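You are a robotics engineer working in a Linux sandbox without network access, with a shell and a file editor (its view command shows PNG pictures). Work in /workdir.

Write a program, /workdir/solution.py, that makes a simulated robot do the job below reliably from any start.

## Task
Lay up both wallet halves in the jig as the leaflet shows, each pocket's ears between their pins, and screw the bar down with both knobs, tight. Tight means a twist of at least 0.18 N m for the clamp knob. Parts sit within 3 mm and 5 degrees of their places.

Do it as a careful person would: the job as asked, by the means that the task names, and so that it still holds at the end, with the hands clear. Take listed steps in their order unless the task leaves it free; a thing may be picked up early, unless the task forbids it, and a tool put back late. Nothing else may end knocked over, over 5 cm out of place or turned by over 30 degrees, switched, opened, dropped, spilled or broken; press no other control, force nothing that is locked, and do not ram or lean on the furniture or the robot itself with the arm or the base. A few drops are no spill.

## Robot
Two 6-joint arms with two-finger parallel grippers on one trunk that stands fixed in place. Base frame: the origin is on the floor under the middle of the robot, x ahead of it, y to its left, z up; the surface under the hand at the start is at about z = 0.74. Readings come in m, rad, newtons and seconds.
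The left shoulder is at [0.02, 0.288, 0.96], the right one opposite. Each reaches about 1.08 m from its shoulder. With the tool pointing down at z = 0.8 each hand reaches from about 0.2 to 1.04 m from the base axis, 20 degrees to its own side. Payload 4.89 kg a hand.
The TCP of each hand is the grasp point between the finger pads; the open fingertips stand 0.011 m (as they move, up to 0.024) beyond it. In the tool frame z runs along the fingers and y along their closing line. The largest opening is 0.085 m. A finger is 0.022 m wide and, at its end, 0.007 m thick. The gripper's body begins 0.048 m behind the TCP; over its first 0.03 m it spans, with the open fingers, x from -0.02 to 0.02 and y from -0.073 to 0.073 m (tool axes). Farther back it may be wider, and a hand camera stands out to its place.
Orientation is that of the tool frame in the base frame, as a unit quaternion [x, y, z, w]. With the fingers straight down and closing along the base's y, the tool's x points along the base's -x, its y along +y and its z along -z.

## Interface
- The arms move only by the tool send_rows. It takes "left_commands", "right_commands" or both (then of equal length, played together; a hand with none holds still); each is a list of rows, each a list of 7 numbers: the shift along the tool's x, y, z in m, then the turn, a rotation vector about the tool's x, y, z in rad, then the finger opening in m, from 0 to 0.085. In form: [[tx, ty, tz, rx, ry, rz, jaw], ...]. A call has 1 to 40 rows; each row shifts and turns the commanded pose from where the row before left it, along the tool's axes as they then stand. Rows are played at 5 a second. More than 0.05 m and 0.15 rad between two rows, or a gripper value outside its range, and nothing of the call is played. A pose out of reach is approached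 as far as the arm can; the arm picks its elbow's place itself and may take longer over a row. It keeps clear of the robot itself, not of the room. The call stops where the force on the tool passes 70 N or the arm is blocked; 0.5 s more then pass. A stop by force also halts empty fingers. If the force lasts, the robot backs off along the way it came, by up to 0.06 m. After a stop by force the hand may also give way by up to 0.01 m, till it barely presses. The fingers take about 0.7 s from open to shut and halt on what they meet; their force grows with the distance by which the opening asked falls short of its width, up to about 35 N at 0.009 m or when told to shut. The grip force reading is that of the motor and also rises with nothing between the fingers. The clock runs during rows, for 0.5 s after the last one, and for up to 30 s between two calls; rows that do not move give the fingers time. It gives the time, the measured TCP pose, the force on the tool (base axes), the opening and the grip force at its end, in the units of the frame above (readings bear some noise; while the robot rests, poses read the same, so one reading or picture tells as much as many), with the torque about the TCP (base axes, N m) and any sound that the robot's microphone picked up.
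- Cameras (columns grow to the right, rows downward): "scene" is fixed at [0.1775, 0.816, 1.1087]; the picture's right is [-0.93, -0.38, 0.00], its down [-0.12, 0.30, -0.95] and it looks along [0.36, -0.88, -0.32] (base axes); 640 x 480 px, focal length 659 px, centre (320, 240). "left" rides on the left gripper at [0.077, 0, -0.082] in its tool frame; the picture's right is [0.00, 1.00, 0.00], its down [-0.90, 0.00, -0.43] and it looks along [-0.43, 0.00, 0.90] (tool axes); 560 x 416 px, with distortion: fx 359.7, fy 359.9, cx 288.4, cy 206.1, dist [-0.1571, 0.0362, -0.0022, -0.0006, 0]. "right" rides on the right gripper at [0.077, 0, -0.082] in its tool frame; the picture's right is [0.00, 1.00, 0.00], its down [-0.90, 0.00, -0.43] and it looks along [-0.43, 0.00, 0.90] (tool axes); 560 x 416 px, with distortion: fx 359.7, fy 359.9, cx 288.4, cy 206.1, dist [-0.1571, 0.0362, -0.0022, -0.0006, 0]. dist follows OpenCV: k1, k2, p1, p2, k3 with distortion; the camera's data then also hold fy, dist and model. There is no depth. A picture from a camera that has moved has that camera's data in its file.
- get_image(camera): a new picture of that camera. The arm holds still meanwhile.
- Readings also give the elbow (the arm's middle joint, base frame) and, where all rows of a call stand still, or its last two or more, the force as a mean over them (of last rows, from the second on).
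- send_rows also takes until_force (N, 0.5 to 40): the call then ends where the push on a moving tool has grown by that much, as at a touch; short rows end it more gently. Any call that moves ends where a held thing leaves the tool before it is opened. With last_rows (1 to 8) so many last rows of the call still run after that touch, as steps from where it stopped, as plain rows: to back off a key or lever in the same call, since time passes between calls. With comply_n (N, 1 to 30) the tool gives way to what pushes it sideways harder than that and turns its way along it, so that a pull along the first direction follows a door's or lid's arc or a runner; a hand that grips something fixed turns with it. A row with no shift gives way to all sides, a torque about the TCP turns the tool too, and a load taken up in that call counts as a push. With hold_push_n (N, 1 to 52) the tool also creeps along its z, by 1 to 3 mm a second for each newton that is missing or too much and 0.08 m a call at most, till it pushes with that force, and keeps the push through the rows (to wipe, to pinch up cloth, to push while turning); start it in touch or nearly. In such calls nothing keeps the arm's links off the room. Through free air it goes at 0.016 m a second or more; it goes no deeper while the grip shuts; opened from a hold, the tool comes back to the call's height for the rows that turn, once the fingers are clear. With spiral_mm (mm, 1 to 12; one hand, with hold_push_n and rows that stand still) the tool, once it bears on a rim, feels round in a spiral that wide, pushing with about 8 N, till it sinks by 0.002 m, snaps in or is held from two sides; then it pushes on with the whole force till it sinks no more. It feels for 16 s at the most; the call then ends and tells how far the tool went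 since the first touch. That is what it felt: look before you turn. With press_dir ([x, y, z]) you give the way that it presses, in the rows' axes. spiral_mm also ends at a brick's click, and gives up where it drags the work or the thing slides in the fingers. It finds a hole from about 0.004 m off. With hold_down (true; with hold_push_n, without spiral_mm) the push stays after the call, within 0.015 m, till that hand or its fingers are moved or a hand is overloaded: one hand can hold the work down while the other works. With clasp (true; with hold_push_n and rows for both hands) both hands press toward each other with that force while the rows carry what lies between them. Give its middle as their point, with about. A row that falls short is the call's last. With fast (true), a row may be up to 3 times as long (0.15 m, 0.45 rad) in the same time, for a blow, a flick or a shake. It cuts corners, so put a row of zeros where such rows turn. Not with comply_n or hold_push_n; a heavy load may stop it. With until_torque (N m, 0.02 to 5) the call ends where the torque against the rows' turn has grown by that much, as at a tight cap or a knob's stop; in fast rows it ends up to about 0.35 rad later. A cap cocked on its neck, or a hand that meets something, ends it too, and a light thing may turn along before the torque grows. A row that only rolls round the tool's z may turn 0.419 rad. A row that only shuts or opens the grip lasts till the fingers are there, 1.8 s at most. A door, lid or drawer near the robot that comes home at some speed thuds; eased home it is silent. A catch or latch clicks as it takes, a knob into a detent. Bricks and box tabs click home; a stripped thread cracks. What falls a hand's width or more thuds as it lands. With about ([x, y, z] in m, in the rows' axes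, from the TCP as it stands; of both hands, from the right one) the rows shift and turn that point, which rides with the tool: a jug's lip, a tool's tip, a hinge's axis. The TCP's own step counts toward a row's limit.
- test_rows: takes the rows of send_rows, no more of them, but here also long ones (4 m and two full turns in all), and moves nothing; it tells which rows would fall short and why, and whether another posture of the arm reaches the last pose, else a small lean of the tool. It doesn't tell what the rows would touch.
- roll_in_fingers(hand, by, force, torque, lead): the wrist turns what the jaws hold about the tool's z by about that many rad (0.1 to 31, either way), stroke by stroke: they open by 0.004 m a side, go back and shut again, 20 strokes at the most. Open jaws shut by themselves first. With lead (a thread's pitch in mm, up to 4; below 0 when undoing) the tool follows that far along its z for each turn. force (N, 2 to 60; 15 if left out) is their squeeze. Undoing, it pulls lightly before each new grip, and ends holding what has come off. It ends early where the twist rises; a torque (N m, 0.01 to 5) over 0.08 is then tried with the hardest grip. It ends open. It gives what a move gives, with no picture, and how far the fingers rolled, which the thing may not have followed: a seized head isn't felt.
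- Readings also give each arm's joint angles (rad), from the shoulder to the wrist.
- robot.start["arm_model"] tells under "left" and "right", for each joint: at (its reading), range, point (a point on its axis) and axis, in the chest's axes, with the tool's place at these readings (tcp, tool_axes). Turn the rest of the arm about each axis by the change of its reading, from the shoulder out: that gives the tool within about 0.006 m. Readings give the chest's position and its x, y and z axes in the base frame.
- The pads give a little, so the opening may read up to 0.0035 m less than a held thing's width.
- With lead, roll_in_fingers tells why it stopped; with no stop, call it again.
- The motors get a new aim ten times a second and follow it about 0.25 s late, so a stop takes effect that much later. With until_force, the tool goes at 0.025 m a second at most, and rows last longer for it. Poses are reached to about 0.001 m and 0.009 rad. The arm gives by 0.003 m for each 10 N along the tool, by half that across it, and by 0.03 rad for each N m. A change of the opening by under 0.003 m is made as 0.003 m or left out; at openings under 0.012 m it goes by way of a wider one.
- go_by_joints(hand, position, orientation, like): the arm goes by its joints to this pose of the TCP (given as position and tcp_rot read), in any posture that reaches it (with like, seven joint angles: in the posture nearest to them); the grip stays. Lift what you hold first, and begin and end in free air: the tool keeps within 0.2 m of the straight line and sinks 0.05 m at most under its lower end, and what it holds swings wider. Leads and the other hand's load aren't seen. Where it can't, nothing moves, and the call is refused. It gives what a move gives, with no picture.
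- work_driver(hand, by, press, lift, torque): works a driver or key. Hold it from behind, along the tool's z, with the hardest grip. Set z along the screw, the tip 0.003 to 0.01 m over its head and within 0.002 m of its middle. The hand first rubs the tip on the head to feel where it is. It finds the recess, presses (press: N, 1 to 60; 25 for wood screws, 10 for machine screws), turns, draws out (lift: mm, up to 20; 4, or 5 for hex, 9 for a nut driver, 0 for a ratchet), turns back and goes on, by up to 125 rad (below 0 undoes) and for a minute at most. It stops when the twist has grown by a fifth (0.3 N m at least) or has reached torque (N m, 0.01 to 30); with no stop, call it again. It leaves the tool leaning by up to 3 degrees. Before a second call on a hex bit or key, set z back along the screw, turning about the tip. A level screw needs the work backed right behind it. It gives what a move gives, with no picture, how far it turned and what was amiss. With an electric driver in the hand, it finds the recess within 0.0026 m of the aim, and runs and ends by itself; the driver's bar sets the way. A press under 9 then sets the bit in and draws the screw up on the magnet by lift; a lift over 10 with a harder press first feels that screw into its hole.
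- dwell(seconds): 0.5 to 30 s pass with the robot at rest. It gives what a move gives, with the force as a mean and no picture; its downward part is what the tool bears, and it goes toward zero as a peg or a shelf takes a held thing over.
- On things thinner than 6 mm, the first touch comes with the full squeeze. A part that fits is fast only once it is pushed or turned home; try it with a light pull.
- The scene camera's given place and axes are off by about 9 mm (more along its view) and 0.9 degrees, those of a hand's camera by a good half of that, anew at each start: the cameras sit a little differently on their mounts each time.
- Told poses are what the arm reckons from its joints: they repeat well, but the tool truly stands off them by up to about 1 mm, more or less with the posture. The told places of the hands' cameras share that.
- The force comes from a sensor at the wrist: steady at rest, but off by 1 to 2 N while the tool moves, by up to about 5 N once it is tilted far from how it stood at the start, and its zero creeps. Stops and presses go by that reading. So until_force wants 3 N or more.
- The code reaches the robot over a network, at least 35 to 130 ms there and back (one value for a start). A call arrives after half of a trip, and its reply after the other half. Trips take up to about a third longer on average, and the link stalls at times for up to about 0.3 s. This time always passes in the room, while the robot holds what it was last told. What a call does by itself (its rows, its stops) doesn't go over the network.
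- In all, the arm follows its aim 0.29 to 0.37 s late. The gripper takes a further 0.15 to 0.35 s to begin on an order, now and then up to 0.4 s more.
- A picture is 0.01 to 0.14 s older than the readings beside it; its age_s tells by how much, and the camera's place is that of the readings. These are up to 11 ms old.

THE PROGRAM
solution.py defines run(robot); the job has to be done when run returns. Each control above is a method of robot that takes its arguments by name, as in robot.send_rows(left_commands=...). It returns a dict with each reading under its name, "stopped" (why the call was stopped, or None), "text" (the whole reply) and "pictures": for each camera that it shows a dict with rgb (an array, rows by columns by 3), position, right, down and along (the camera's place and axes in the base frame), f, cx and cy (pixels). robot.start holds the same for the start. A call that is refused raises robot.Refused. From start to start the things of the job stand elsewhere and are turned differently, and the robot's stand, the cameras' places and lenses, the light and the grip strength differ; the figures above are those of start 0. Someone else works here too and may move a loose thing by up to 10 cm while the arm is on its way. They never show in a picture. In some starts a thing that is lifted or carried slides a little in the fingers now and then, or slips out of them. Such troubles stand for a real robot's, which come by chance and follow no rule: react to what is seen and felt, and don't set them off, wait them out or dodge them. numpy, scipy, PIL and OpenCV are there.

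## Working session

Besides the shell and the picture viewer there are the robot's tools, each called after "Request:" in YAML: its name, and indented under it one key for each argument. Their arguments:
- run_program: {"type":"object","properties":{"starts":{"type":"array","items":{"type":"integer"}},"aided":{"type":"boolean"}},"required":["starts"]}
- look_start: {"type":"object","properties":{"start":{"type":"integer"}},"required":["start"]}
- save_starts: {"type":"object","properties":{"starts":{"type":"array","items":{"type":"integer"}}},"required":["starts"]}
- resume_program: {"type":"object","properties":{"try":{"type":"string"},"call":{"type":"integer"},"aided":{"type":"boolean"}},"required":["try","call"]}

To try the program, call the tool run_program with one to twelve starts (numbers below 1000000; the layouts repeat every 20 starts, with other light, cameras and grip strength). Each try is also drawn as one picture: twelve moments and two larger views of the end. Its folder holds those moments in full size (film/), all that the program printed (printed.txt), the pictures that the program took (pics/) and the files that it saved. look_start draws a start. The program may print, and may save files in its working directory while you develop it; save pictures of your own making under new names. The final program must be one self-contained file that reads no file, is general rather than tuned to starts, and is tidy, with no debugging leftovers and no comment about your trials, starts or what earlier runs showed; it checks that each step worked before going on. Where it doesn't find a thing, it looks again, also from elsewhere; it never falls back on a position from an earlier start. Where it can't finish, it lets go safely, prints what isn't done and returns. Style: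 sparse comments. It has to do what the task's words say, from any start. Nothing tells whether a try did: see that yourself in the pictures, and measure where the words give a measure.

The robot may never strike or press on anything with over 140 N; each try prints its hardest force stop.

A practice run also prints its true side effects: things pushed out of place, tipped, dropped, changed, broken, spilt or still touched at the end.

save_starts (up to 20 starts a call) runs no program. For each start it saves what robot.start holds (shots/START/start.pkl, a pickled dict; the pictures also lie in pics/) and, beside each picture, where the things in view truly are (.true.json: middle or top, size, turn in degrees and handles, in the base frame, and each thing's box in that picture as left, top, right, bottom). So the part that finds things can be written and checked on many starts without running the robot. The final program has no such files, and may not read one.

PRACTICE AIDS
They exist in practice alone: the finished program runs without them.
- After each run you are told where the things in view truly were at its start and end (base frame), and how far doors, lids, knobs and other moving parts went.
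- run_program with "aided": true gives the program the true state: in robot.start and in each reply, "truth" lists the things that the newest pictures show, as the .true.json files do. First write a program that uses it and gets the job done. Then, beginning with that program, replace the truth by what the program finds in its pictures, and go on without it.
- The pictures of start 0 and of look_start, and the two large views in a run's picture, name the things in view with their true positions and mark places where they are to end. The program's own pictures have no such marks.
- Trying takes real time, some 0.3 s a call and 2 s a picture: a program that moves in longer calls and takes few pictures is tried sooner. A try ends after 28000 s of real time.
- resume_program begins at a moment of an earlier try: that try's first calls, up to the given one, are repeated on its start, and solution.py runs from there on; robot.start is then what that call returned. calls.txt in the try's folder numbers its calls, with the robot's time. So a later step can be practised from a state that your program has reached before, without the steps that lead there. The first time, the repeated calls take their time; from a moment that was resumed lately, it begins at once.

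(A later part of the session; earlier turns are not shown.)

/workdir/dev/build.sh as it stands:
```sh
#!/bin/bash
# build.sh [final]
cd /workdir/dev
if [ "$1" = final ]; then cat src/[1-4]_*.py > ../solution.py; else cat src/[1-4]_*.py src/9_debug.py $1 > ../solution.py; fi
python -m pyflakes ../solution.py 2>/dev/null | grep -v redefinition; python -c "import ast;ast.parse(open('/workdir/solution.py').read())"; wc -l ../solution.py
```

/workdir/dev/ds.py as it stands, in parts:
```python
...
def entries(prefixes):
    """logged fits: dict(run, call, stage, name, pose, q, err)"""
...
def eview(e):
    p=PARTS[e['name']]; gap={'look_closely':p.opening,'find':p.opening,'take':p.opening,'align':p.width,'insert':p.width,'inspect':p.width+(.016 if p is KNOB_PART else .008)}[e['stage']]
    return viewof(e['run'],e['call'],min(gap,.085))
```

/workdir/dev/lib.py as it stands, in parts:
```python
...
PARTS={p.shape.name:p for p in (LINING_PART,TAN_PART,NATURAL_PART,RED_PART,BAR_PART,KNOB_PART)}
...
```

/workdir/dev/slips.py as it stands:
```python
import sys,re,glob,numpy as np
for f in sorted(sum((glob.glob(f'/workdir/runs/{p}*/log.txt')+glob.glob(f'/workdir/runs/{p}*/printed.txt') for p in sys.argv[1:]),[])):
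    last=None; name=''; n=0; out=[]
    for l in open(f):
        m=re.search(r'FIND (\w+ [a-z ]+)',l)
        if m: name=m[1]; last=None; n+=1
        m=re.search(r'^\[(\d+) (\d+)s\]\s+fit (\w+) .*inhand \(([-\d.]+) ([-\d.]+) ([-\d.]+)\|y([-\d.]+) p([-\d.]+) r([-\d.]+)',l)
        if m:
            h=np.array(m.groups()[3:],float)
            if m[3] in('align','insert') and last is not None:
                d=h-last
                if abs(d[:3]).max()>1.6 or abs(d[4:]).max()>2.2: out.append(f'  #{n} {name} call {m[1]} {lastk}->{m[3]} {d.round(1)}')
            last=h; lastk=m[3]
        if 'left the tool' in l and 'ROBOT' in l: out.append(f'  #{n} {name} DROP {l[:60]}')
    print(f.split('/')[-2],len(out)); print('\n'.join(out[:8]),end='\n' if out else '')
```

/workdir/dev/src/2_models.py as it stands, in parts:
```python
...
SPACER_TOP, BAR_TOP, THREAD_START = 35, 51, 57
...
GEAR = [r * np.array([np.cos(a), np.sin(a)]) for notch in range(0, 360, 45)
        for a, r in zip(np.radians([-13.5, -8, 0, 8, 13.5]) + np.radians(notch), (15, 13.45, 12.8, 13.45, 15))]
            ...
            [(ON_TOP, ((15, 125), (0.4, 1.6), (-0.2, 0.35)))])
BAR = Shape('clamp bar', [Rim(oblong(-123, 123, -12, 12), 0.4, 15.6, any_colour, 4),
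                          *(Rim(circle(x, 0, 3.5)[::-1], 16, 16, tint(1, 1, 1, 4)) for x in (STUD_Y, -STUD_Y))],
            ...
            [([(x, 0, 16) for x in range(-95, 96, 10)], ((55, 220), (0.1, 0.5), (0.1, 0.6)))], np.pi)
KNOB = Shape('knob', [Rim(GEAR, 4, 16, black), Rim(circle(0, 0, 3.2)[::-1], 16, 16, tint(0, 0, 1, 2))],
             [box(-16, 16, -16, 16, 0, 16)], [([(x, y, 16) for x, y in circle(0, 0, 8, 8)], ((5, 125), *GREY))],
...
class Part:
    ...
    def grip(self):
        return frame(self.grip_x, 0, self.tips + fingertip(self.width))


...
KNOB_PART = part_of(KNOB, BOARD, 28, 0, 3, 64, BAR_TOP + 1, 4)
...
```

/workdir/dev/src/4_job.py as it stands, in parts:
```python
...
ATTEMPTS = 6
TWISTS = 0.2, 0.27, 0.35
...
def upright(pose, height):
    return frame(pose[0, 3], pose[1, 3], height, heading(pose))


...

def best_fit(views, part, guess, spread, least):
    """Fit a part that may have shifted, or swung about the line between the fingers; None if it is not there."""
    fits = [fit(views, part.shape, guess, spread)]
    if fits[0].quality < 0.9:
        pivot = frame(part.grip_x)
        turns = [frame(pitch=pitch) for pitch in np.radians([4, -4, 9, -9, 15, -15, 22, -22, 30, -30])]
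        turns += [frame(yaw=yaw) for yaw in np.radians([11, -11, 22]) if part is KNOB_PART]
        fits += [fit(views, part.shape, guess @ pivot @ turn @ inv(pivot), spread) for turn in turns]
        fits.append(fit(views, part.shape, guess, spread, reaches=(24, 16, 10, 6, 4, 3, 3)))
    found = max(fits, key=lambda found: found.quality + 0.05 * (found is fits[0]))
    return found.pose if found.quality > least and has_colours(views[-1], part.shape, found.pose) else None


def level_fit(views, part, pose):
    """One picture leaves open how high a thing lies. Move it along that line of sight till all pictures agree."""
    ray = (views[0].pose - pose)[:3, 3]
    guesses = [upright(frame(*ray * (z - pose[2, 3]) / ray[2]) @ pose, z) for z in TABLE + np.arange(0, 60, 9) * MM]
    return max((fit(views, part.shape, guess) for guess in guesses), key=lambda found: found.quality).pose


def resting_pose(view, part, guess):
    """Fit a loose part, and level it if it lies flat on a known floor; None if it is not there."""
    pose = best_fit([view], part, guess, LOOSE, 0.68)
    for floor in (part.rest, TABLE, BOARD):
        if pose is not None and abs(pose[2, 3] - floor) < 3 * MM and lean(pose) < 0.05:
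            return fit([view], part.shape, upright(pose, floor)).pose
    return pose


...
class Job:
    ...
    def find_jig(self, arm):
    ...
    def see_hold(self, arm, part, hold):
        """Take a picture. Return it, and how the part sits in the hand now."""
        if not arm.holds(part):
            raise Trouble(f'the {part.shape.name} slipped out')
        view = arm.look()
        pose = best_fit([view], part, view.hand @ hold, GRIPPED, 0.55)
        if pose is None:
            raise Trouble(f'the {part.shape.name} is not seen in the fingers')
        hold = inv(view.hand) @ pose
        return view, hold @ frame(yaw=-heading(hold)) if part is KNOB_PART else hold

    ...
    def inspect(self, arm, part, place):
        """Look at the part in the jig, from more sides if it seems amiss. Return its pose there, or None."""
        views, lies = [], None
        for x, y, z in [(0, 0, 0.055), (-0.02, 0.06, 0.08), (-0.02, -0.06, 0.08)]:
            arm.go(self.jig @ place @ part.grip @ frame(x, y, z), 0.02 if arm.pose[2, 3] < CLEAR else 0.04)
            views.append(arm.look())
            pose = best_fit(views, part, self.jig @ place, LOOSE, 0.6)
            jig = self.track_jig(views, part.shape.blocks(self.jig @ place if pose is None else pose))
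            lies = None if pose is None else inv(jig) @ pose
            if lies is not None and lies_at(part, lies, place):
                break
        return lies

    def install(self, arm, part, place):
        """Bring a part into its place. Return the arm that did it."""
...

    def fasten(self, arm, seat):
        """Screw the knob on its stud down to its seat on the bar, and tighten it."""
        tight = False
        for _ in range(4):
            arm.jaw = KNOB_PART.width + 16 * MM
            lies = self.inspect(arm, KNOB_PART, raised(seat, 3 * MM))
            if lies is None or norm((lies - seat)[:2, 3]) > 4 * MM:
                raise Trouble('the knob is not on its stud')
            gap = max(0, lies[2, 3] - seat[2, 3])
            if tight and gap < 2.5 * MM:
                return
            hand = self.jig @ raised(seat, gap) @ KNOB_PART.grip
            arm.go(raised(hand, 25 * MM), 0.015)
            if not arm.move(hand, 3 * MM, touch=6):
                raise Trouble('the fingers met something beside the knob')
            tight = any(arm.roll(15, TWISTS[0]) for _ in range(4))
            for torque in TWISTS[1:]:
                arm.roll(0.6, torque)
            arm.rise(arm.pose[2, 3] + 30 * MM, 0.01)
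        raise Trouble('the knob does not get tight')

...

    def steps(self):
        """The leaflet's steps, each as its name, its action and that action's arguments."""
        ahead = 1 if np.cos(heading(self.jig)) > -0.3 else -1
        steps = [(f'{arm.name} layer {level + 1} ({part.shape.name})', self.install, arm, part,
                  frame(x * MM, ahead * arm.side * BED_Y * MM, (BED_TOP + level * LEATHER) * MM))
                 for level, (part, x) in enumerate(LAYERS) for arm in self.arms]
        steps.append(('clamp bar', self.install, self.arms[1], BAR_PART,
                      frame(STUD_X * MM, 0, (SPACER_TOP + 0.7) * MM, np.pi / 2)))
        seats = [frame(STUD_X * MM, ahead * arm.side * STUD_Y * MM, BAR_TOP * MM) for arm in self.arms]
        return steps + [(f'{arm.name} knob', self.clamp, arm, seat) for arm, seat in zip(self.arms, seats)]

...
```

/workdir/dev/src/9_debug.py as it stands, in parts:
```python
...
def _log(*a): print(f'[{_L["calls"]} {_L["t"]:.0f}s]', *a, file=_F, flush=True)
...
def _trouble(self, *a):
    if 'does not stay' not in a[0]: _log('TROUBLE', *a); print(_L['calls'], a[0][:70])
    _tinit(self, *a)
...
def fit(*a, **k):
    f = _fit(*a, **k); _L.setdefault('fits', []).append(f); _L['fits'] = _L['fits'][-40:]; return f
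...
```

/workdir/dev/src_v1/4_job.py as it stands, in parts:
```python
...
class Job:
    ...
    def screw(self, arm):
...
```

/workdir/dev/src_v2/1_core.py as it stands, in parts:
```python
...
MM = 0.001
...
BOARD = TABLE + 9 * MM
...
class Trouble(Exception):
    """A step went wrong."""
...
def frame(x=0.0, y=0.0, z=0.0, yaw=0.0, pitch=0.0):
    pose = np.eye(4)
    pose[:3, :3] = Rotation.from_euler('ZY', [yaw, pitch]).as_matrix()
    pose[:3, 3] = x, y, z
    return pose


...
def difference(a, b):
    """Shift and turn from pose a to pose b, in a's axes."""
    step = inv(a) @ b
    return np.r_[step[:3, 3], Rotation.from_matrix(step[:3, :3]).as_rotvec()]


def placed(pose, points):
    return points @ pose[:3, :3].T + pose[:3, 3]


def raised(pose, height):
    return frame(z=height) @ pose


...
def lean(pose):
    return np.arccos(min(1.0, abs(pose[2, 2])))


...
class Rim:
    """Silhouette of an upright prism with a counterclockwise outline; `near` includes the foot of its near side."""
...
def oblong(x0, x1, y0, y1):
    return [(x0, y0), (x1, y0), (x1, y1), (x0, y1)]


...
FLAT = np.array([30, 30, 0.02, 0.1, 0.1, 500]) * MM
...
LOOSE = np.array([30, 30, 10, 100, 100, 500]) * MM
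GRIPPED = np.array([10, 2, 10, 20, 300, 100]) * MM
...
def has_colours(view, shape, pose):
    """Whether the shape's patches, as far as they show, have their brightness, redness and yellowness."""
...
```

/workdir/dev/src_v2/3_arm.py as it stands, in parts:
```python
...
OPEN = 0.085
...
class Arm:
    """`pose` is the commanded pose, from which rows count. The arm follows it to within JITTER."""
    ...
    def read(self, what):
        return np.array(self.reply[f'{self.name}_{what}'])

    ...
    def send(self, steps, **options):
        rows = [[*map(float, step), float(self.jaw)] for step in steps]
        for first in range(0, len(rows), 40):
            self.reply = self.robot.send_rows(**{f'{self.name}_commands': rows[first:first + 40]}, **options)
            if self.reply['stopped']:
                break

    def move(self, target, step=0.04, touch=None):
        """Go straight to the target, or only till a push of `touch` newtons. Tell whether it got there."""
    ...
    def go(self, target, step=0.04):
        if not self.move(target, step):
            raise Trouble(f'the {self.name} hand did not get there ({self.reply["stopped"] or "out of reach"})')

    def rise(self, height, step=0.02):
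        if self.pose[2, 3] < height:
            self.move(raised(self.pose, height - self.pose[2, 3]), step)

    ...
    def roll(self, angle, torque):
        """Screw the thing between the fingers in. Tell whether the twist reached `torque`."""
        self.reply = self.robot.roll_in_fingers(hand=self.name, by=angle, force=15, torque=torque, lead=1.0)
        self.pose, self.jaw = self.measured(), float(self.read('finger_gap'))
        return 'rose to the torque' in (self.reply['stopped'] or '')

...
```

View /workdir/dev/m.png

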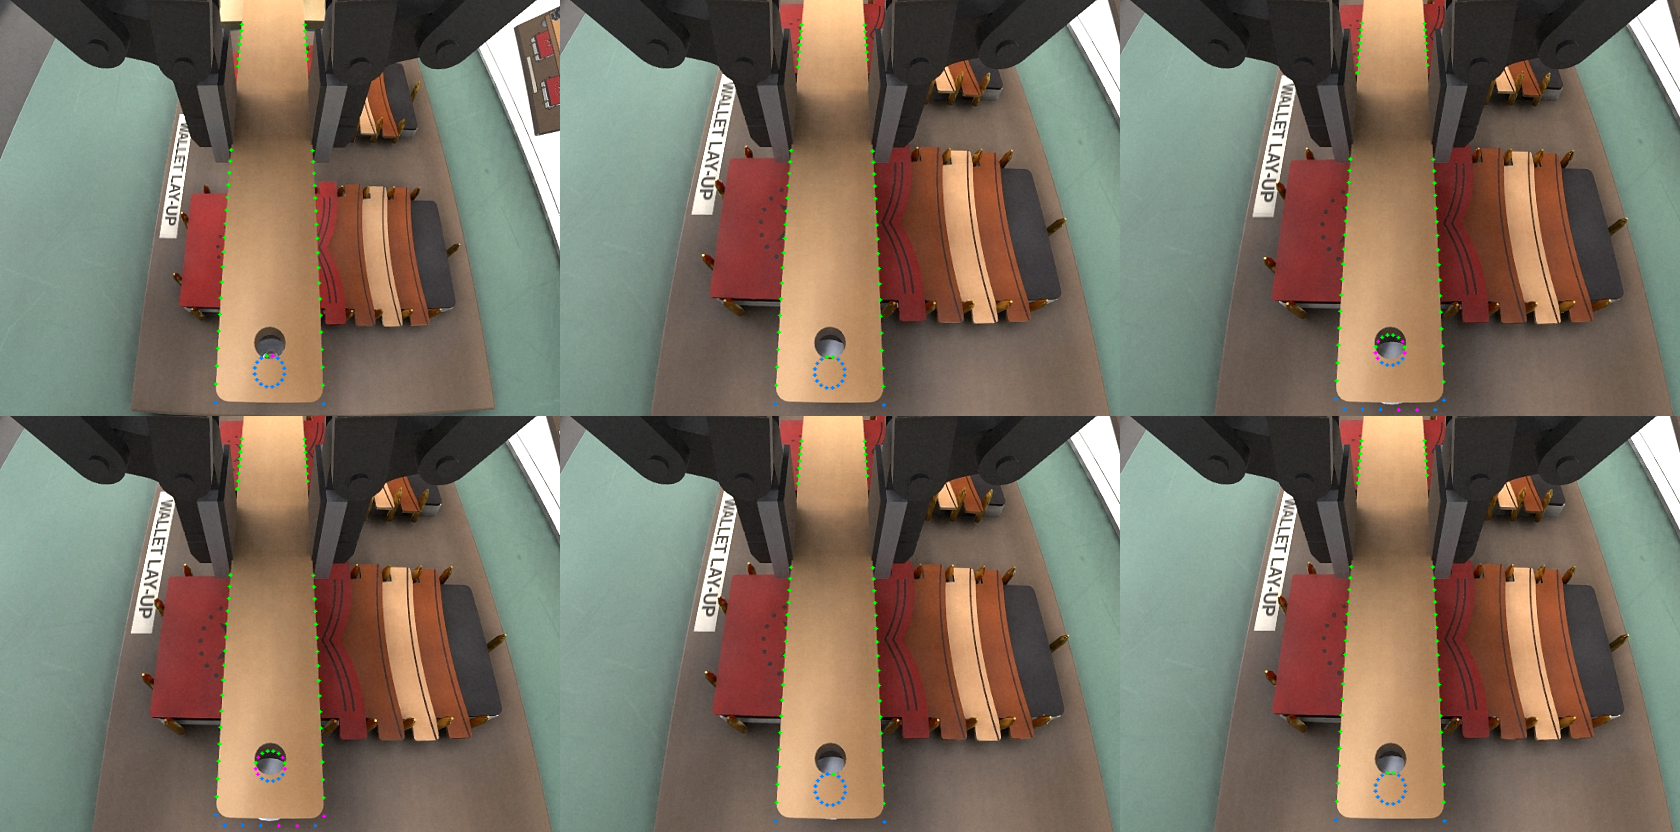

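```bash
cd /workdir/dev; cp -r src src_v3; python - <<'E'
import re
p='src/2_models.py'; s=open(p).read()
s=s.replace("Rim(oblong(-123, 123, -12, 12), 0.4, 15.6, any_colour, 4)","Rim(oblong(-123, 123, -12.1, 12.1), 16, 16, any_colour, 4)")
s=s.replace("Rim(GEAR, 4, 16, black)","Rim(GEAR, 4, 16, any_colour)")
open(p,'w').write(s)
p='src/4_job.py'; s=open(p).read()
old=s[s.index("def best_fit"):s.index("def level_fit")]
new='''def best_fit(views, part, guess, least, *spreads):
    """Fit a part that may have shifted, or swung about the line between the fingers; None if it is not there."""
    fits = [fit(views, part.shape, guess, spread) for spread in spreads]
    if fits[0].quality < 0.9:
        pivot = frame(part.grip_x)
        slips = [frame(pitch=pitch) for pitch in np.radians([4, -4, 9, -9, 15, -15, 22, -22, 30, -30])]
        slips += [frame(x * MM) for x in (5, -5, 10, -10)]
        slips += [frame(yaw=yaw) for yaw in np.radians([11, -11, 22]) if part is KNOB_PART]
        fits += [fit(views, part.shape, guess @ pivot @ slip @ inv(pivot), spreads[-1]) for slip in slips]
        fits.append(fit(views, part.shape, guess, spreads[-1], reaches=(24, 16, 10, 6, 4, 3, 3)))
    found = max(fits, key=lambda found: found.quality + 0.05 * (found is fits[0]))
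    return found.pose if found.quality > least and has_colours(views[-1], part.shape, found.pose) else None


'''
s=s.replace(old,new)
s=s.replace("best_fit([view], part, guess, LOOSE, 0.68)","best_fit([view], part, guess, 0.65, FLAT, LOOSE)")
s=s.replace("best_fit([view], part, view.hand @ hold, GRIPPED, 0.55)","best_fit([view], part, view.hand @ hold, 0.55, GRIPPED)")
s=s.replace("best_fit(views, part, self.jig @ place, LOOSE, 0.6)","best_fit(views, part, self.jig @ place, 0.6, LOOSE)")
open(p,'w').write(s)
E
cat > t13.py <<'E'
from ds import *
es=[e for e in entries(['022','023']) if e['name'] in('clamp bar','knob') and e['err'] is not None and abs(e['err']).max()<15]
R={}
for e in es:
    v=eview(e); part=PARTS[e['name']]; g=e['pose']; truth=placed(g,np.array([0,0,.008]))-e['err']*MM
    if e['stage'] in('take','find','look_closely'):
        g=upright(frame(*-e['err']*MM)@g,BOARD); p=resting_pose(v,part,g)
    elif e['stage']=='inspect': p=best_fit([v],part,g,.6,LOOSE)
    else: p=best_fit([v],part,g,.55,GRIPPED)
    if p is None: print('NONE',e['run'],e['call'],e['stage'],e['err']); continue
    R.setdefault((e['name'],e['stage']),[]).append([fit([v],part.shape,p).quality,*abs(placed(p,np.array([0,0,.008]))-truth)*1e3,np.degrees(lean(p))])
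for k,r in sorted(R.items()):
    r=np.array(r); print(k,len(r),'q',np.percentile(r[:,0],[0,10,50]).round(2),'err max',r[:,1:].max(0).round(1))
E
time python t13.py
```

```text
('clamp bar', 'align') 32 q [0.79 0.83 0.96] err max [ 1.7 17.1  1.1  3. ]
('clamp bar', 'find') 6 q [1. 1. 1.] err max [1. 1. 0. 0.]
('clamp bar', 'insert') 18 q [0.75 0.79 0.88] err max [ 1.4 16.8  1.4  0.9]
('clamp bar', 'inspect') 12 q [0.76 0.82 0.92] err max [ 1.2 36.3  1.2  3. ]
('clamp bar', 'look_closely') 21 q [0.8  0.97 1.  ] err max [1.5 1.7 0.  0. ]
('clamp bar', 'take') 9 q [0.91 0.93 0.98] err max [1.2 1.4 5.2 3.1]
('knob', 'align') 46 q [0.8  0.86 0.93] err max [1.8 2.1 1.1 1.2]
('knob', 'find') 13 q [0.9  0.9  0.93] err max [2.2 1.7 0.  0. ]
('knob', 'insert') 23 q [0.84 0.88 0.91] err max [1.9 2.  0.8 0.6]
('knob', 'inspect') 69 q [0.8  0.85 0.9 ] err max [2.1 2.2 1.3 1.3]
('knob', 'look_closely') 36 q [0.83 0.85 0.87] err max [1.8 1.3 0.  0. ]
('knob', 'take') 9 q [0.82 0.84 0.87] err max [1.7 1.8 0.  0. ]
real	0m44.279s
user	0m44.206s
sys	0m0.140s
```

```bash
cd /workdir/dev; cat > t14.py <<'E'
from ds import *
rng=np.random.default_rng(int(sys.argv[1]))
es=[e for e in entries(['022','023']) if e['err'] is not None and abs(e['err']).max()<3.1 and e['stage'] in('align','insert','inspect','take')]
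from collections import defaultdict
G=defaultdict(list)
for e in es: G[e['name'],e['stage']=='inspect'].append(e)
es=[g[i] for g in G.values() for i in rng.permutation(len(g))[:14]]
def allfits(views,part,guess,spreads):
    fits = [fit(views, part.shape, guess, spread) for spread in spreads]
    pivot = frame(part.grip_x)
    slips = [frame(pitch=pitch) for pitch in np.radians([4, -4, 9, -9, 15, -15, 22, -22, 30, -30])]
    slips += [frame(x * MM) for x in (5, -5, 10, -10)]
    fits += [fit(views, part.shape, guess @ pivot @ slip @ inv(pivot), spreads[-1]) for slip in slips]
    fits.append(fit(views, part.shape, guess, spreads[-1], reaches=(24, 16, 10, 6, 4, 3, 3)))
    return fits
keys={'q':lambda f,a:f.quality+.05*a,'m':lambda f,a:f.matched*(1+.05*a),'qm':lambda f,a:f.quality*f.matched*(1+.1*a)}
R=defaultdict(list)
for e in es:
    v=eview(e); part=PARTS[e['name']]; pv=frame(part.grip_x)
    for pert in (0,1):
        d=np.eye(4) if not pert else pv@frame(rng.uniform(-8,8)*MM,0,rng.uniform(-3,3)*MM,0,rng.uniform(-.2,.2))@inv(pv)
        fs=allfits([v],part,e['pose']@d,(GRIPPED,) if e['stage'] in('align','insert') else (LOOSE,))
        for k,key in keys.items():
            f=fs[0] if fs[0].quality>=.9 else max(fs,key=lambda f:key(f,f is fs[0]))
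            dd=difference(e['pose'],f.pose)
            bad=norm(dd[:2])>1.5*MM or abs(dd[2])>3.2*MM or norm(dd[3:])>.05
            R[e['name'],pert,k].append(bad)
            if bad and k=='qm': print(e['run'],e['call'],e['name'],e['stage'],pert,'q%.2f'%f.quality,f.matched,(dd*1e3).round(1),f is fs[0])
for n in PARTS:
    print(n,[(pert,k,sum(R[n,pert,k])) for pert in(0,1) for k in keys],len(R[n,0,'q']))
E
(python t14.py 1 > o1.txt & python t14.py 2 > o2.txt; wait); cat o1.txt o2.txt
```

```text
023_start54 146 natural pocket take 1 q0.77 84 [-0.1  0.2 -1.2 20.4 47.1  7.9] False
022_start61 296 knob inspect 1 q0.84 54 [  0.4   0.1   0.6   4.8 -58.   -0.3] False
lining [(0, 'q', np.int64(0)), (0, 'm', np.int64(0)), (0, 'qm', np.int64(0)), (1, 'q', np.int64(0)), (1, 'm', np.int64(1)), (1, 'qm', np.int64(0))] 28
tan pocket [(0, 'q', np.int64(0)), (0, 'm', np.int64(0)), (0, 'qm', np.int64(0)), (1, 'q', np.int64(0)), (1, 'm', np.int64(0)), (1, 'qm', np.int64(0))] 28
natural pocket [(0, 'q', np.int64(0)), (0, 'm', np.int64(0)), (0, 'qm', np.int64(0)), (1, 'q', np.int64(1)), (1, 'm', np.int64(1)), (1, 'qm', np.int64(1))] 28
red pocket [(0, 'q', np.int64(0)), (0, 'm', np.int64(0)), (0, 'qm', np.int64(0)), (1, 'q', np.int64(0)), (1, 'm', np.int64(0)), (1, 'qm', np.int64(0))] 28
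clamp bar [(0, 'q', np.int64(2)), (0, 'm', np.int64(0)), (0, 'qm', np.int64(0)), (1, 'q', np.int64(1)), (1, 'm', np.int64(0)), (1, 'qm', np.int64(0))] 26
knob [(0, 'q', np.int64(0)), (0, 'm', np.int64(0)), (0, 'qm', np.int64(0)), (1, 'q', np.int64(1)), (1, 'm', np.int64(0)), (1, 'qm', np.int64(1))] 28
022_start58 272 clamp bar inspect 1 q0.92 119 [  0.1  -0.7  -1.1 -51.9   0.4  -0.1] True
023_start51 360 knob inspect 1 q0.88 57 [-0.7  0.  -0.   0.9 62.9  0.2] False
lining [(0, 'q', np.int64(0)), (0, 'm', np.int64(0)), (0, 'qm', np.int64(0)), (1, 'q', np.int64(0)), (1, 'm', np.int64(0)), (1, 'qm', np.int64(0))] 28
tan pocket [(0, 'q', np.int64(0)), (0, 'm', np.int64(0)), (0, 'qm', np.int64(0)), (1, 'q', np.int64(0)), (1, 'm', np.int64(0)), (1, 'qm', np.int64(0))] 28
natural pocket [(0, 'q', np.int64(0)), (0, 'm', np.int64(0)), (0, 'qm', np.int64(0)), (1, 'q', np.int64(0)), (1, 'm', np.int64(0)), (1, 'qm', np.int64(0))] 28
red pocket [(0, 'q', np.int64(0)), (0, 'm', np.int64(0)), (0, 'qm', np.int64(0)), (1, 'q', np.int64(0)), (1, 'm', np.int64(0)), (1, 'qm', np.int64(0))] 28
clamp bar [(0, 'q', np.int64(2)), (0, 'm', np.int64(0)), (0, 'qm', np.int64(0)), (1, 'q', np.int64(5)), (1, 'm', np.int64(1)), (1, 'qm', np.int64(1))] 26
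knob [(0, 'q', np.int64(0)), (0, 'm', np.int64(0)), (0, 'qm', np.int64(0)), (1, 'q', np.int64(1)), (1, 'm', np.int64(1)), (1, 'qm', np.int64(1))] 28
```

```bash
cd /workdir/dev; python - <<'E'
p='src/4_job.py'; s=open(p).read()
s=s.replace("key=lambda found: found.quality + 0.05 * (found is fits[0]))","key=lambda found: found.quality * found.matched * (1.1 if found is fits[0] else 1))")
open(p,'w').write(s)
E
python slips.py 018 022 023 | head -70; grep -n -B7 -A3 "left the tool" ../runs/022_start51/printed.txt | cut -c1-230| head -30;  grep -n -B7 -A3 "left the tool" ../runs/018_start49/printed.txt | cut -c1-230| head -30
```

```text
018_start42 0
018_start43 2
  #1 left lining  call 40 look_closely->align [ 0.1 -0.2 -1.8  0.2  2.7 -0.1]
  #10 right red pocket  call 238 look_closely->align [ 0.   0.  -3.2  0.  -4.6  0.3]
018_start47 1
  #3 left tan pocket  call 87 align->align [ 0.1 -0.1 -1.5  0.1 -2.5 -0.4]
018_start49 1
  #1 left lining  DROP [42 99s]   ROBOT send_rows ['stopped in row 5 (left hand): t
022_start50 2
  #1 left lining  call 40 look_closely->align [-0.1  0.1 -2.4 -0.2  3.6 -0.1]
  #2 right lining  call 64 look_closely->align [ 0.1 -0.3 -2.3 -0.1  2.9 -0.4]
022_start51 2
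  #1 left lining  DROP [41 97s]   ROBOT send_rows ['stopped in row 5 (left hand): t
  #2 left lining  DROP [53 120s]   ROBOT send_rows ['stopped in row 1 (left hand): 
022_start53 3
  #5 left natural pocket  call 128 look_closely->align [-0.7  0.6 -0.1  0.9  2.9  0.4]
  #5 left natural pocket  call 130 align->align [ 0.1 -0.1  1.  -0.2 -2.8 -0.4]
  #8 right tan pocket  call 196 look_closely->align [-0.1 -0.4 -1.8 -0.2 -2.  -0.6]
022_start54 3
  #5 left natural pocket  call 128 look_closely->align [-0.7 -0.5 -0.1 -0.8  2.6 -0.8]
  #5 left natural pocket  call 130 align->align [ 0.1  0.1  1.1  0.2 -2.6 -0. ]
  #8 right tan pocket  call 196 look_closely->align [ 0.   0.3 -2.3 -0.1 -2.6  0.3]
022_start55 0
022_start56 0
022_start57 4
  #3 left tan pocket  call 84 look_closely->align [ 0.  -0.3 -1.6 -0.1 -1.6 -0.3]
  #4 right tan pocket  call 106 look_closely->align [-0.1  0.8 -3.2  0.2 -4.   0.3]
  #5 left natural pocket  call 130 look_closely->align [-0.3  0.5 -1.8 -0.2 -2.6  0.3]
  #5 left natural pocket  call 132 align->align [ 0.2  0.1 -2.2 -0.2 -3.2  0.4]
022_start58 0
022_start59 1
  #11 right clamp bar  call 261 look_closely->align [-5.6  0.2  0.3  0.   0.  -0.1]
022_start60 0
022_start61 0
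022_start64 0
023_start49 1
  #3 left tan pocket  call 85 take->align [ 0.1  0.  -3.5  0.1 -3.9 -0.1]
023_start49 0
023_start51 3
  #1 left lining  call 40 take->align [-0.2 -0.2 -2.7 -0.2  5.  -2.4]
  #1 left lining  call 47 align->insert [-2.   0.1  0.2  0.  -0.1 -0.2]
  #3 left tan pocket  call 86 take->align [ 0.2  0.3 -3.2 -0.1 -4.1 -0.2]
023_start51 0
023_start54 2
  #4 right tan pocket  call 106 take->align [ 0.1  0.3 -2.5 -0.  -2.9  0.4]
  #11 right clamp bar  call 265 take->align [-1.1  0.5 -4.8  0.1  2.9 -0.2]
023_start54 0
023_start57 1
  #1 left lining  call 40 take->align [ 0.1 -0.2 -2.4 -0.3  4.1 -0.6]
023_start57 0
3-[17 42s] JIG True (730.7 21.3 740.0|y0.75 p-0.00 r0.00) best q0.96   TRUE err [5.7 1.3 0. ] yaw -90.0 tilt 0
4-[27 69s] calibrated True right [-1.2 -3.4  0.   2.4 -0.8 12.2] (725.9 20.3 740.0|y0.09 p0.00 r0.00) q0.95 [0.93 0.99 1.09]   TRUE err [0.9 0.3 0. ] yaw -90.0 tilt 0
5-[31 76s] FIND left lining (728.0 419.4 758.0|y-0.17 p0.00 r-0.00) q1.00/130   TRUE err [-2.   0.4 -0.2] yaw -90.0 tilt 0
6-[33 81s]   fit look_closely (728.4 419.9 758.2|y-0.21 p0.15 r-0.07) q0.97/128 inhand (22.1 0.1 -60.1|y-0.21 p0.05 r-0.13)   TRUE err [-1.6  0.9 -0. ] yaw -90.0 tilt 0
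7-[36 85s]   fit look_closely (728.7 419.7 758.0|y-0.20 p0.09 r0.86) q0.91/72 inhand (21.7 0.2 -15.0|y-0.20 p-0.02 r0.80)   TRUE err [-1.3  0.6 -0.2] yaw -90.0 tilt 0
8-[40 95s]   fit align (726.8 76.8 840.4|y0.14 p0.23 r0.25) q0.88/52 inhand (21.7 0.6 -15.0|y0.16 p0.16 r0.09)   TRUE err [-1.2  0.8  0.2] yaw -90.0 tilt 0
9-[40 95s]   jig (723.5 21.1 740.2|y-0.05 p0.07 r-0.01) q0.92/246
10:[41 97s]   ROBOT send_rows ['stopped in row 5 (left hand): the held thing left the tool; the commanded pose is now the measured one'] [0.7051, 0.0761, 0.7995] [0.2, -0.1, 0.2] 0.0511
11:[41 97s] TROUBLE the left hand did not get there (stopped in row 5 (left hand): the held thing left the tool; the commanded pose is now the measured one)
12-[45 103s] JIG True (723.4 20.7 740.0|y0.02 p-0.00 r0.00) best q0.82   TRUE err [-1.6  0.7  0. ] yaw -90.0 tilt 0
13-[47 109s] FIND left lining (725.5 76.1 770.0|y0.25 p1.83 r-0.04) q0.94/120   TRUE err [-2.5  0.1  2.8] yaw -90.0 tilt 0
14-[49 113s]   fit look_closely (726.2 76.9 767.3|y0.01 p0.30 r-0.29) q0.90/114 inhand (25.0 1.7 -62.8|y-0.47 p-1.51 r-0.16)   TRUE err [-1.8  0.9  0.1] yaw -90.0 tilt 0
15-[52 117s]   fit look_closely (726.4 77.0 767.3|y0.04 p-0.17 r0.14) q0.88/70 inhand (23.0 1.0 -15.9|y-0.34 p-0.60 r0.42)   TRUE err [-1.6  1.   0.1] yaw -90.0 tilt 0
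16:[53 120s]   ROBOT send_rows ['stopped in row 1 (left hand): the held thing left the tool; the commanded pose is now the measured one'] [0.7064, 0.0771, 0.7888] [0.1, 0.6, 2.2] 0.0507
17-[53 120s] TROUBLE the lining is not in the fingers
18-[57 126s] JIG True (723.2 20.5 740.0|y-0.02 p0.00 r0.00) best q0.82   TRUE err [-1.8  0.5  0. ] yaw -90.0 tilt 0
19-[59 132s] FIND left lining (726.3 76.3 767.5|y0.05 p0.75 r-0.23) q0.93/118   TRUE err [-1.7  1.3  0.3] yaw -90.0 tilt 0
3-[17 40s] JIG True (554.2 -113.5 740.0|y95.84 p-0.00 r0.00) best q0.92   TRUE err [-1.8  0.5  0. ] yaw 6.0 tilt 0
4-[27 67s] calibrated True right [-1.5  1.9 -2.2 -3.4  6.  -7. ] (555.9 -112.5 740.0|y96.38 p0.00 r0.00) q0.96 [0.9  0.99 1.13]   TRUE err [-0.1  1.5  0. ] yaw 6.0 tilt 0
5-[31 74s] FIND left lining (577.8 340.7 758.0|y176.49 p-0.00 r-0.00) q0.99/128   TRUE err [-1.2 -1.3 -0.2] yaw -93.0 tilt 0
6-[33 79s]   fit look_closely (577.9 340.8 758.2|y-3.48 p0.18 r-0.12) q0.99/129 inhand (21.6 -0.1 -60.0|y-0.13 p0.19 r-0.37)   TRUE err [-1.1 -1.2 -0. ] yaw -93.0 tilt 0
7-[36 83s]   fit look_closely (577.8 340.8 758.3|y-3.47 p0.06 r0.44) q0.91/75 inhand (21.2 0.2 -15.0|y-0.12 p0.08 r0.19)   TRUE err [-1.2 -1.2  0.1] yaw -93.0 tilt 0
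8-[41 97s]   fit align (499.1 -116.8 840.7|y96.37 p0.17 r0.16) q0.85/54 inhand (21.3 0.7 -15.1|y0.19 p0.17 r-0.01)   TRUE err [-1.9 -0.8  0.5] yaw 6.0 tilt 1
9-[41 97s]   jig (555.0 -114.9 740.4|y96.25 p-0.07 r0.00) q0.89/243
10:[42 99s]   ROBOT send_rows ['stopped in row 5 (left hand): the held thing left the tool; the commanded pose is now the measured one'] [0.5025, -0.1389, 0.8001] [0.3, 0.2, -0.5] 0.0487
11:[42 99s] TROUBLE the left hand did not get there (stopped in row 5 (left hand): the held thing left the tool; the commanded pose is now the measured one)
12-[46 107s] JIG True (554.5 -114.8 740.0|y96.23 p-0.00 r0.00) best q0.79   TRUE err [-1.5 -0.8  0. ] yaw 6.0 tilt 0
13-[54 126s] FIND left lining (500.2 -119.9 763.5|y96.21 p0.75 r-0.26) q0.82/108   TRUE err [ 0.2 -1.9 -3.7] yaw 6.0 tilt 0
14-[56 131s]   fit look_closely (499.6 -118.3 767.1|y-83.64 p0.21 r-0.24) q0.90/117 inhand (19.3 -0.6 -57.0|y0.02 p0.93 r-0.09)   TRUE err [-0.4 -0.3 -0.1] yaw 6.0 tilt 0
```

```bash
cd /workdir/dev; python - <<'E'
p='src/4_job.py'; s=open(p).read()
old=s[s.index("    def fasten"):s.index("    def steps")]
new='''    def screw(self, arm, pose):
        """Turn the knob at this pose in the jig till it is tight. Tell whether it got so."""
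        hand = self.jig @ pose @ KNOB_PART.grip
        arm.go(raised(hand, 25 * MM), 0.015)
        if not arm.move(hand, 3 * MM, touch=6):
            raise Trouble('the fingers met something beside the knob')
        tight = any(arm.roll(15, TWISTS[0]) for _ in range(4))
        for torque in TWISTS[1:]:
            arm.roll(0.6, torque)
        arm.rise(arm.pose[2, 3] + 30 * MM, 0.01)
        return tight

    def clamp(self, arm, seat):
        """Set a knob on its stud and screw it down, till it is seen on the bar and felt to be tight."""
        arm = self.install(arm, KNOB_PART, raised(seat, (THREAD_START - BAR_TOP - 0.5) * MM))
        tight, trouble = False, Trouble('the knob does not get tight')
        for _ in range(ATTEMPTS):
            try:
                arm.jaw = KNOB_PART.width + 16 * MM
                lies = self.inspect(arm, KNOB_PART, raised(seat, 3 * MM))
                if lies is None or norm((lies - seat)[:2, 3]) > 4 * MM:
                    raise Trouble('the knob is not on its stud')
                gap = max(0, lies[2, 3] - seat[2, 3])
                if tight and gap < 2.5 * MM:
                    return
                tight = self.screw(arm, raised(seat, gap))
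            except Trouble as latest:
                trouble = latest
                self.find_jig(arm)
        raise trouble

'''
s=s.replace(old,new)
open(p,'w').write(s)
p='src/9_debug.py'; s=open(p).read()
s=s.replace("if 'does not stay' not in a[0]:","if 'does not stay' not in a[0] and 'not get tight' not in a[0]:")
open(p,'w').write(s)
E
cat > x6.py <<'E'

# deliberate drops
_S = {'done': set(), 'step': 0, 'stage': None}
_install = Job.install
def _inst(self, arm, part, place):
    _S['step'] += 1
    if 'rng' not in _S: _S['rng'] = np.random.default_rng(int(abs(arm.robot.start['left_position'][0]) * 1e5))
    _S['stage'] = _S['rng'].choice(STAGES); _S['part'] = part
    return _install(self, arm, part, place)
Job.install = _inst
def _drop(arm):
    _log('DROP', _S['step'], _S['stage'], _S['part'].shape.name); print('DROP', _S['step'], _S['stage'], end='; '); _S['stage'] = None
    j = arm.jaw; arm.jaw = min(OPEN, _S['part'].width + 3 * MM); arm.send([np.zeros(6)] * 3); arm.grip(j)
_move = Arm.move
def _mv(self, target, step=0.04, touch=None):
    f = _sys._getframe(1).f_code.co_name
    if _S['stage'] == 'A' and f == 'take' and target[2, 3] > self.pose[2, 3] + .04:
        _move(self, raised(self.pose, .02), .015); _drop(self); return False
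    if _S['stage'] in ('B', 'D') and f == 'go' and _sys._getframe(2).f_code.co_name == 'align' and target[2, 3] < self.pose[2, 3] - .02 and norm((target - self.pose)[:2, 3]) < .02:
        _move(self, raised(target, .0 if _S['stage'] == 'B' else .015), step); _drop(self); self.reply['stopped'] = 'dropped'; return False
    return _move(self, target, step, touch)
Arm.move = _mv
STAGES = ['A', 'B']
E
./build.sh x6.py
```

```text
1006 ../solution.py
```

Request:
run_program:
  starts: [66,69]
  aided: true

```text
start 66: the program ran to its end; ended at 1230 s after 430 calls; force stops 0; side effects: none; picture: runs/024_start66/film.png
truly, at the start (base frame, m): wallet jig middle [0.575, -0.08, 0.77], turned -90.0 degrees; black lining middle [0.555, 0.329, 0.759], turned -88.0 degrees; tan skived pocket middle [0.424, 0.222, 0.759], turned -88.0 degrees; natural skived pocket middle [0.427, 0.12, 0.759], turned -88.0 degrees; tan skived pocket middle [0.421, 0.324, 0.759], turned -88.0 degrees; red tooled pocket middle [0.538, 0.226, 0.759], turned -88.0 degrees; black lining middle [0.572, -0.485, 0.759], turned -92.0 degrees; tan skived pocket middle [0.438, -0.48, 0.759], turned -92.0 degrees; natural skived pocket middle [0.446, -0.276, 0.759], turned -92.0 degrees; tan skived pocket middle [0.442, -0.378, 0.759], turned -92.0 degrees; red tooled pocket middle [0.556, -0.382, 0.759], turned -92.0 degrees; clamp bar middle [0.682, -0.387, 0.757], turned -92.0 degrees; clamp knob middle [0.541, 0.124, 0.757], turned -88.0 degrees; clamp knob middle [0.553, -0.288, 0.757], turned -51.0 degrees; parts board middle [0.544, -0.382, 0.749], turned -92.0 degrees; parts board middle [0.526, 0.226, 0.749], turned -88.0 degrees
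truly, at the end (base frame, m): wallet jig middle [0.574, -0.078, 0.77], turned -90.0 degrees; black lining middle [0.577, -0.022, 0.768], turned -90.0 degrees; tan skived pocket middle [0.585, -0.023, 0.769], turned -89.0 degrees; natural skived pocket middle [0.571, -0.023, 0.771], turned -89.0 degrees; tan skived pocket middle [0.557, -0.023, 0.772], turned -89.0 degrees; red tooled pocket middle [0.547, -0.022, 0.774], turned -89.0 degrees; black lining middle [0.576, -0.133, 0.768], turned -90.0 degrees; tan skived pocket middle [0.584, -0.135, 0.769], turned -90.0 degrees; natural skived pocket middle [0.57, -0.135, 0.771], turned -90.0 degrees; tan skived pocket middle [0.557, -0.135, 0.773], turned -89.0 degrees; red tooled pocket middle [0.547, -0.134, 0.774], turned -90.0 degrees; clamp bar middle [0.552, -0.078, 0.783], turned -90.0 degrees; clamp knob middle [0.552, 0.033, 0.799], turned -164.0 degrees; clamp knob middle [0.552, -0.187, 0.799], turned -29.0 degrees; parts board middle [0.526, 0.226, 0.749], turned -88.0 degrees; parts board middle [0.544, -0.382, 0.749], turned -92.0 degrees
DROP 1 B; 43 the left hand did not get there (dropped)
DROP 2 B; 65 the right hand did not get there (dropped)
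DROP 3 B; 87 the left hand did not get there (dropped)
DROP 4 B; 109 the right hand did not get there (dropped)
DROP 5 A; 128 the natural pocket is not in the fingers
DROP 6 B; 168 the right hand did not get there (dropped)
DROP 7 B; 190 the left hand did not get there (dropped)
DROP 8 B; 212 the right hand did not get there (dropped)
DROP 9 A; 231 the red pocket is not in the fingers
DROP 10 A; 268 the red pocket is not in the fingers
DROP 11 B; 309 the right hand did not get there (dropped)
DROP 12 B; 331 the left hand did not get there (dropped)
DROP 13 A; 390 the knob is not in the fingers

start 69: the program ran to its end; ended at 1506 s after 552 calls; force stops 0; side effects: none; picture: runs/024_start69/film.png
truly, at the start (base frame, m): wallet jig middle [0.556, -0.114, 0.77], turned 6.0 degrees; black lining middle [0.579, 0.341, 0.759], turned -93.0 degrees; tan skived pocket middle [0.439, 0.248, 0.759], turned -93.0 degrees; natural skived pocket middle [0.433, 0.146, 0.759], turned -93.0 degrees; tan skived pocket middle [0.446, 0.349, 0.759], turned -93.0 degrees; red tooled pocket middle [0.553, 0.241, 0.759], turned -93.0 degrees; black lining middle [0.554, -0.509, 0.759], turned -93.0 degrees; tan skived pocket middle [0.421, -0.501, 0.759], turned -93.0 degrees; natural skived pocket middle [0.433, -0.298, 0.759], turned -93.0 degrees; tan skived pocket middle [0.427, -0.399, 0.759], turned -93.0 degrees; red tooled pocket middle [0.54, -0.406, 0.759], turned -93.0 degrees; clamp bar middle [0.666, -0.414, 0.757], turned -93.0 degrees; clamp knob middle [0.547, 0.139, 0.757], turned -93.0 degrees; clamp knob middle [0.552, -0.29, 0.757], turned -27.0 degrees; parts board middle [0.541, 0.241, 0.749], turned -93.0 degrees; parts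 board middle [0.528, -0.405, 0.749], turned -93.0 degrees
truly, at the end (base frame, m): wallet jig middle [0.558, -0.114, 0.77], turned 6.0 degrees; black lining middle [0.501, -0.118, 0.768], turned 6.0 degrees; tan skived pocket middle [0.505, -0.136, 0.772], turned 6.0 degrees; natural skived pocket middle [0.503, -0.123, 0.771], turned 6.0 degrees; tan skived pocket middle [0.502, -0.109, 0.769], turned 6.0 degrees; red tooled pocket middle [0.505, -0.147, 0.774], turned 6.0 degrees; black lining middle [0.613, -0.106, 0.768], turned 6.0 degrees; tan skived pocket middle [0.613, -0.098, 0.769], turned 6.0 degrees; natural skived pocket middle [0.615, -0.112, 0.771], turned 6.0 degrees; tan skived pocket middle [0.616, -0.126, 0.772], turned 6.0 degrees; red tooled pocket middle [0.617, -0.136, 0.774], turned 6.0 degrees; clamp bar middle [0.56, -0.136, 0.783], turned -174.0 degrees; clamp knob middle [0.451, -0.147, 0.799], turned -71.0 degrees; clamp knob middle [0.67, -0.125, 0.799], turned 19.0 degrees; parts board middle [0.528, -0.405, 0.749], turned -93.0 degrees; parts board middle [0.541, 0.241, 0.749], turned -93.0 degrees
DROP 1 A; 40 the lining is not in the fingers
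DROP 2 A; 78 the lining is not in the fingers
DROP 3 A; 117 the tan pocket is not in the fingers
DROP 4 A; 154 the tan pocket is not in the fingers
DROP 5 A; 191 the natural pocket is not in the fingers
DROP 6 B; 231 the right hand did not get there (dropped)
DROP 7 A; 250 the tan pocket is not in the fingers
DROP 8 A; 287 the tan pocket is not in the fingers
DROP 9 A; 324 the red pocket is not in the fingers
DROP 10 A; 362 the red pocket is not in the fingers
DROP 11 A; 399 the clamp bar is not in the fingers
DROP 12 A; 439 the knob is not in the fingers
486 the knob has moved
DROP 13 B; 503 the right hand did not get there (dropped)
```

```bash
cd /workdir/dev; ./build.sh
```

```text
983 ../solution.py
```

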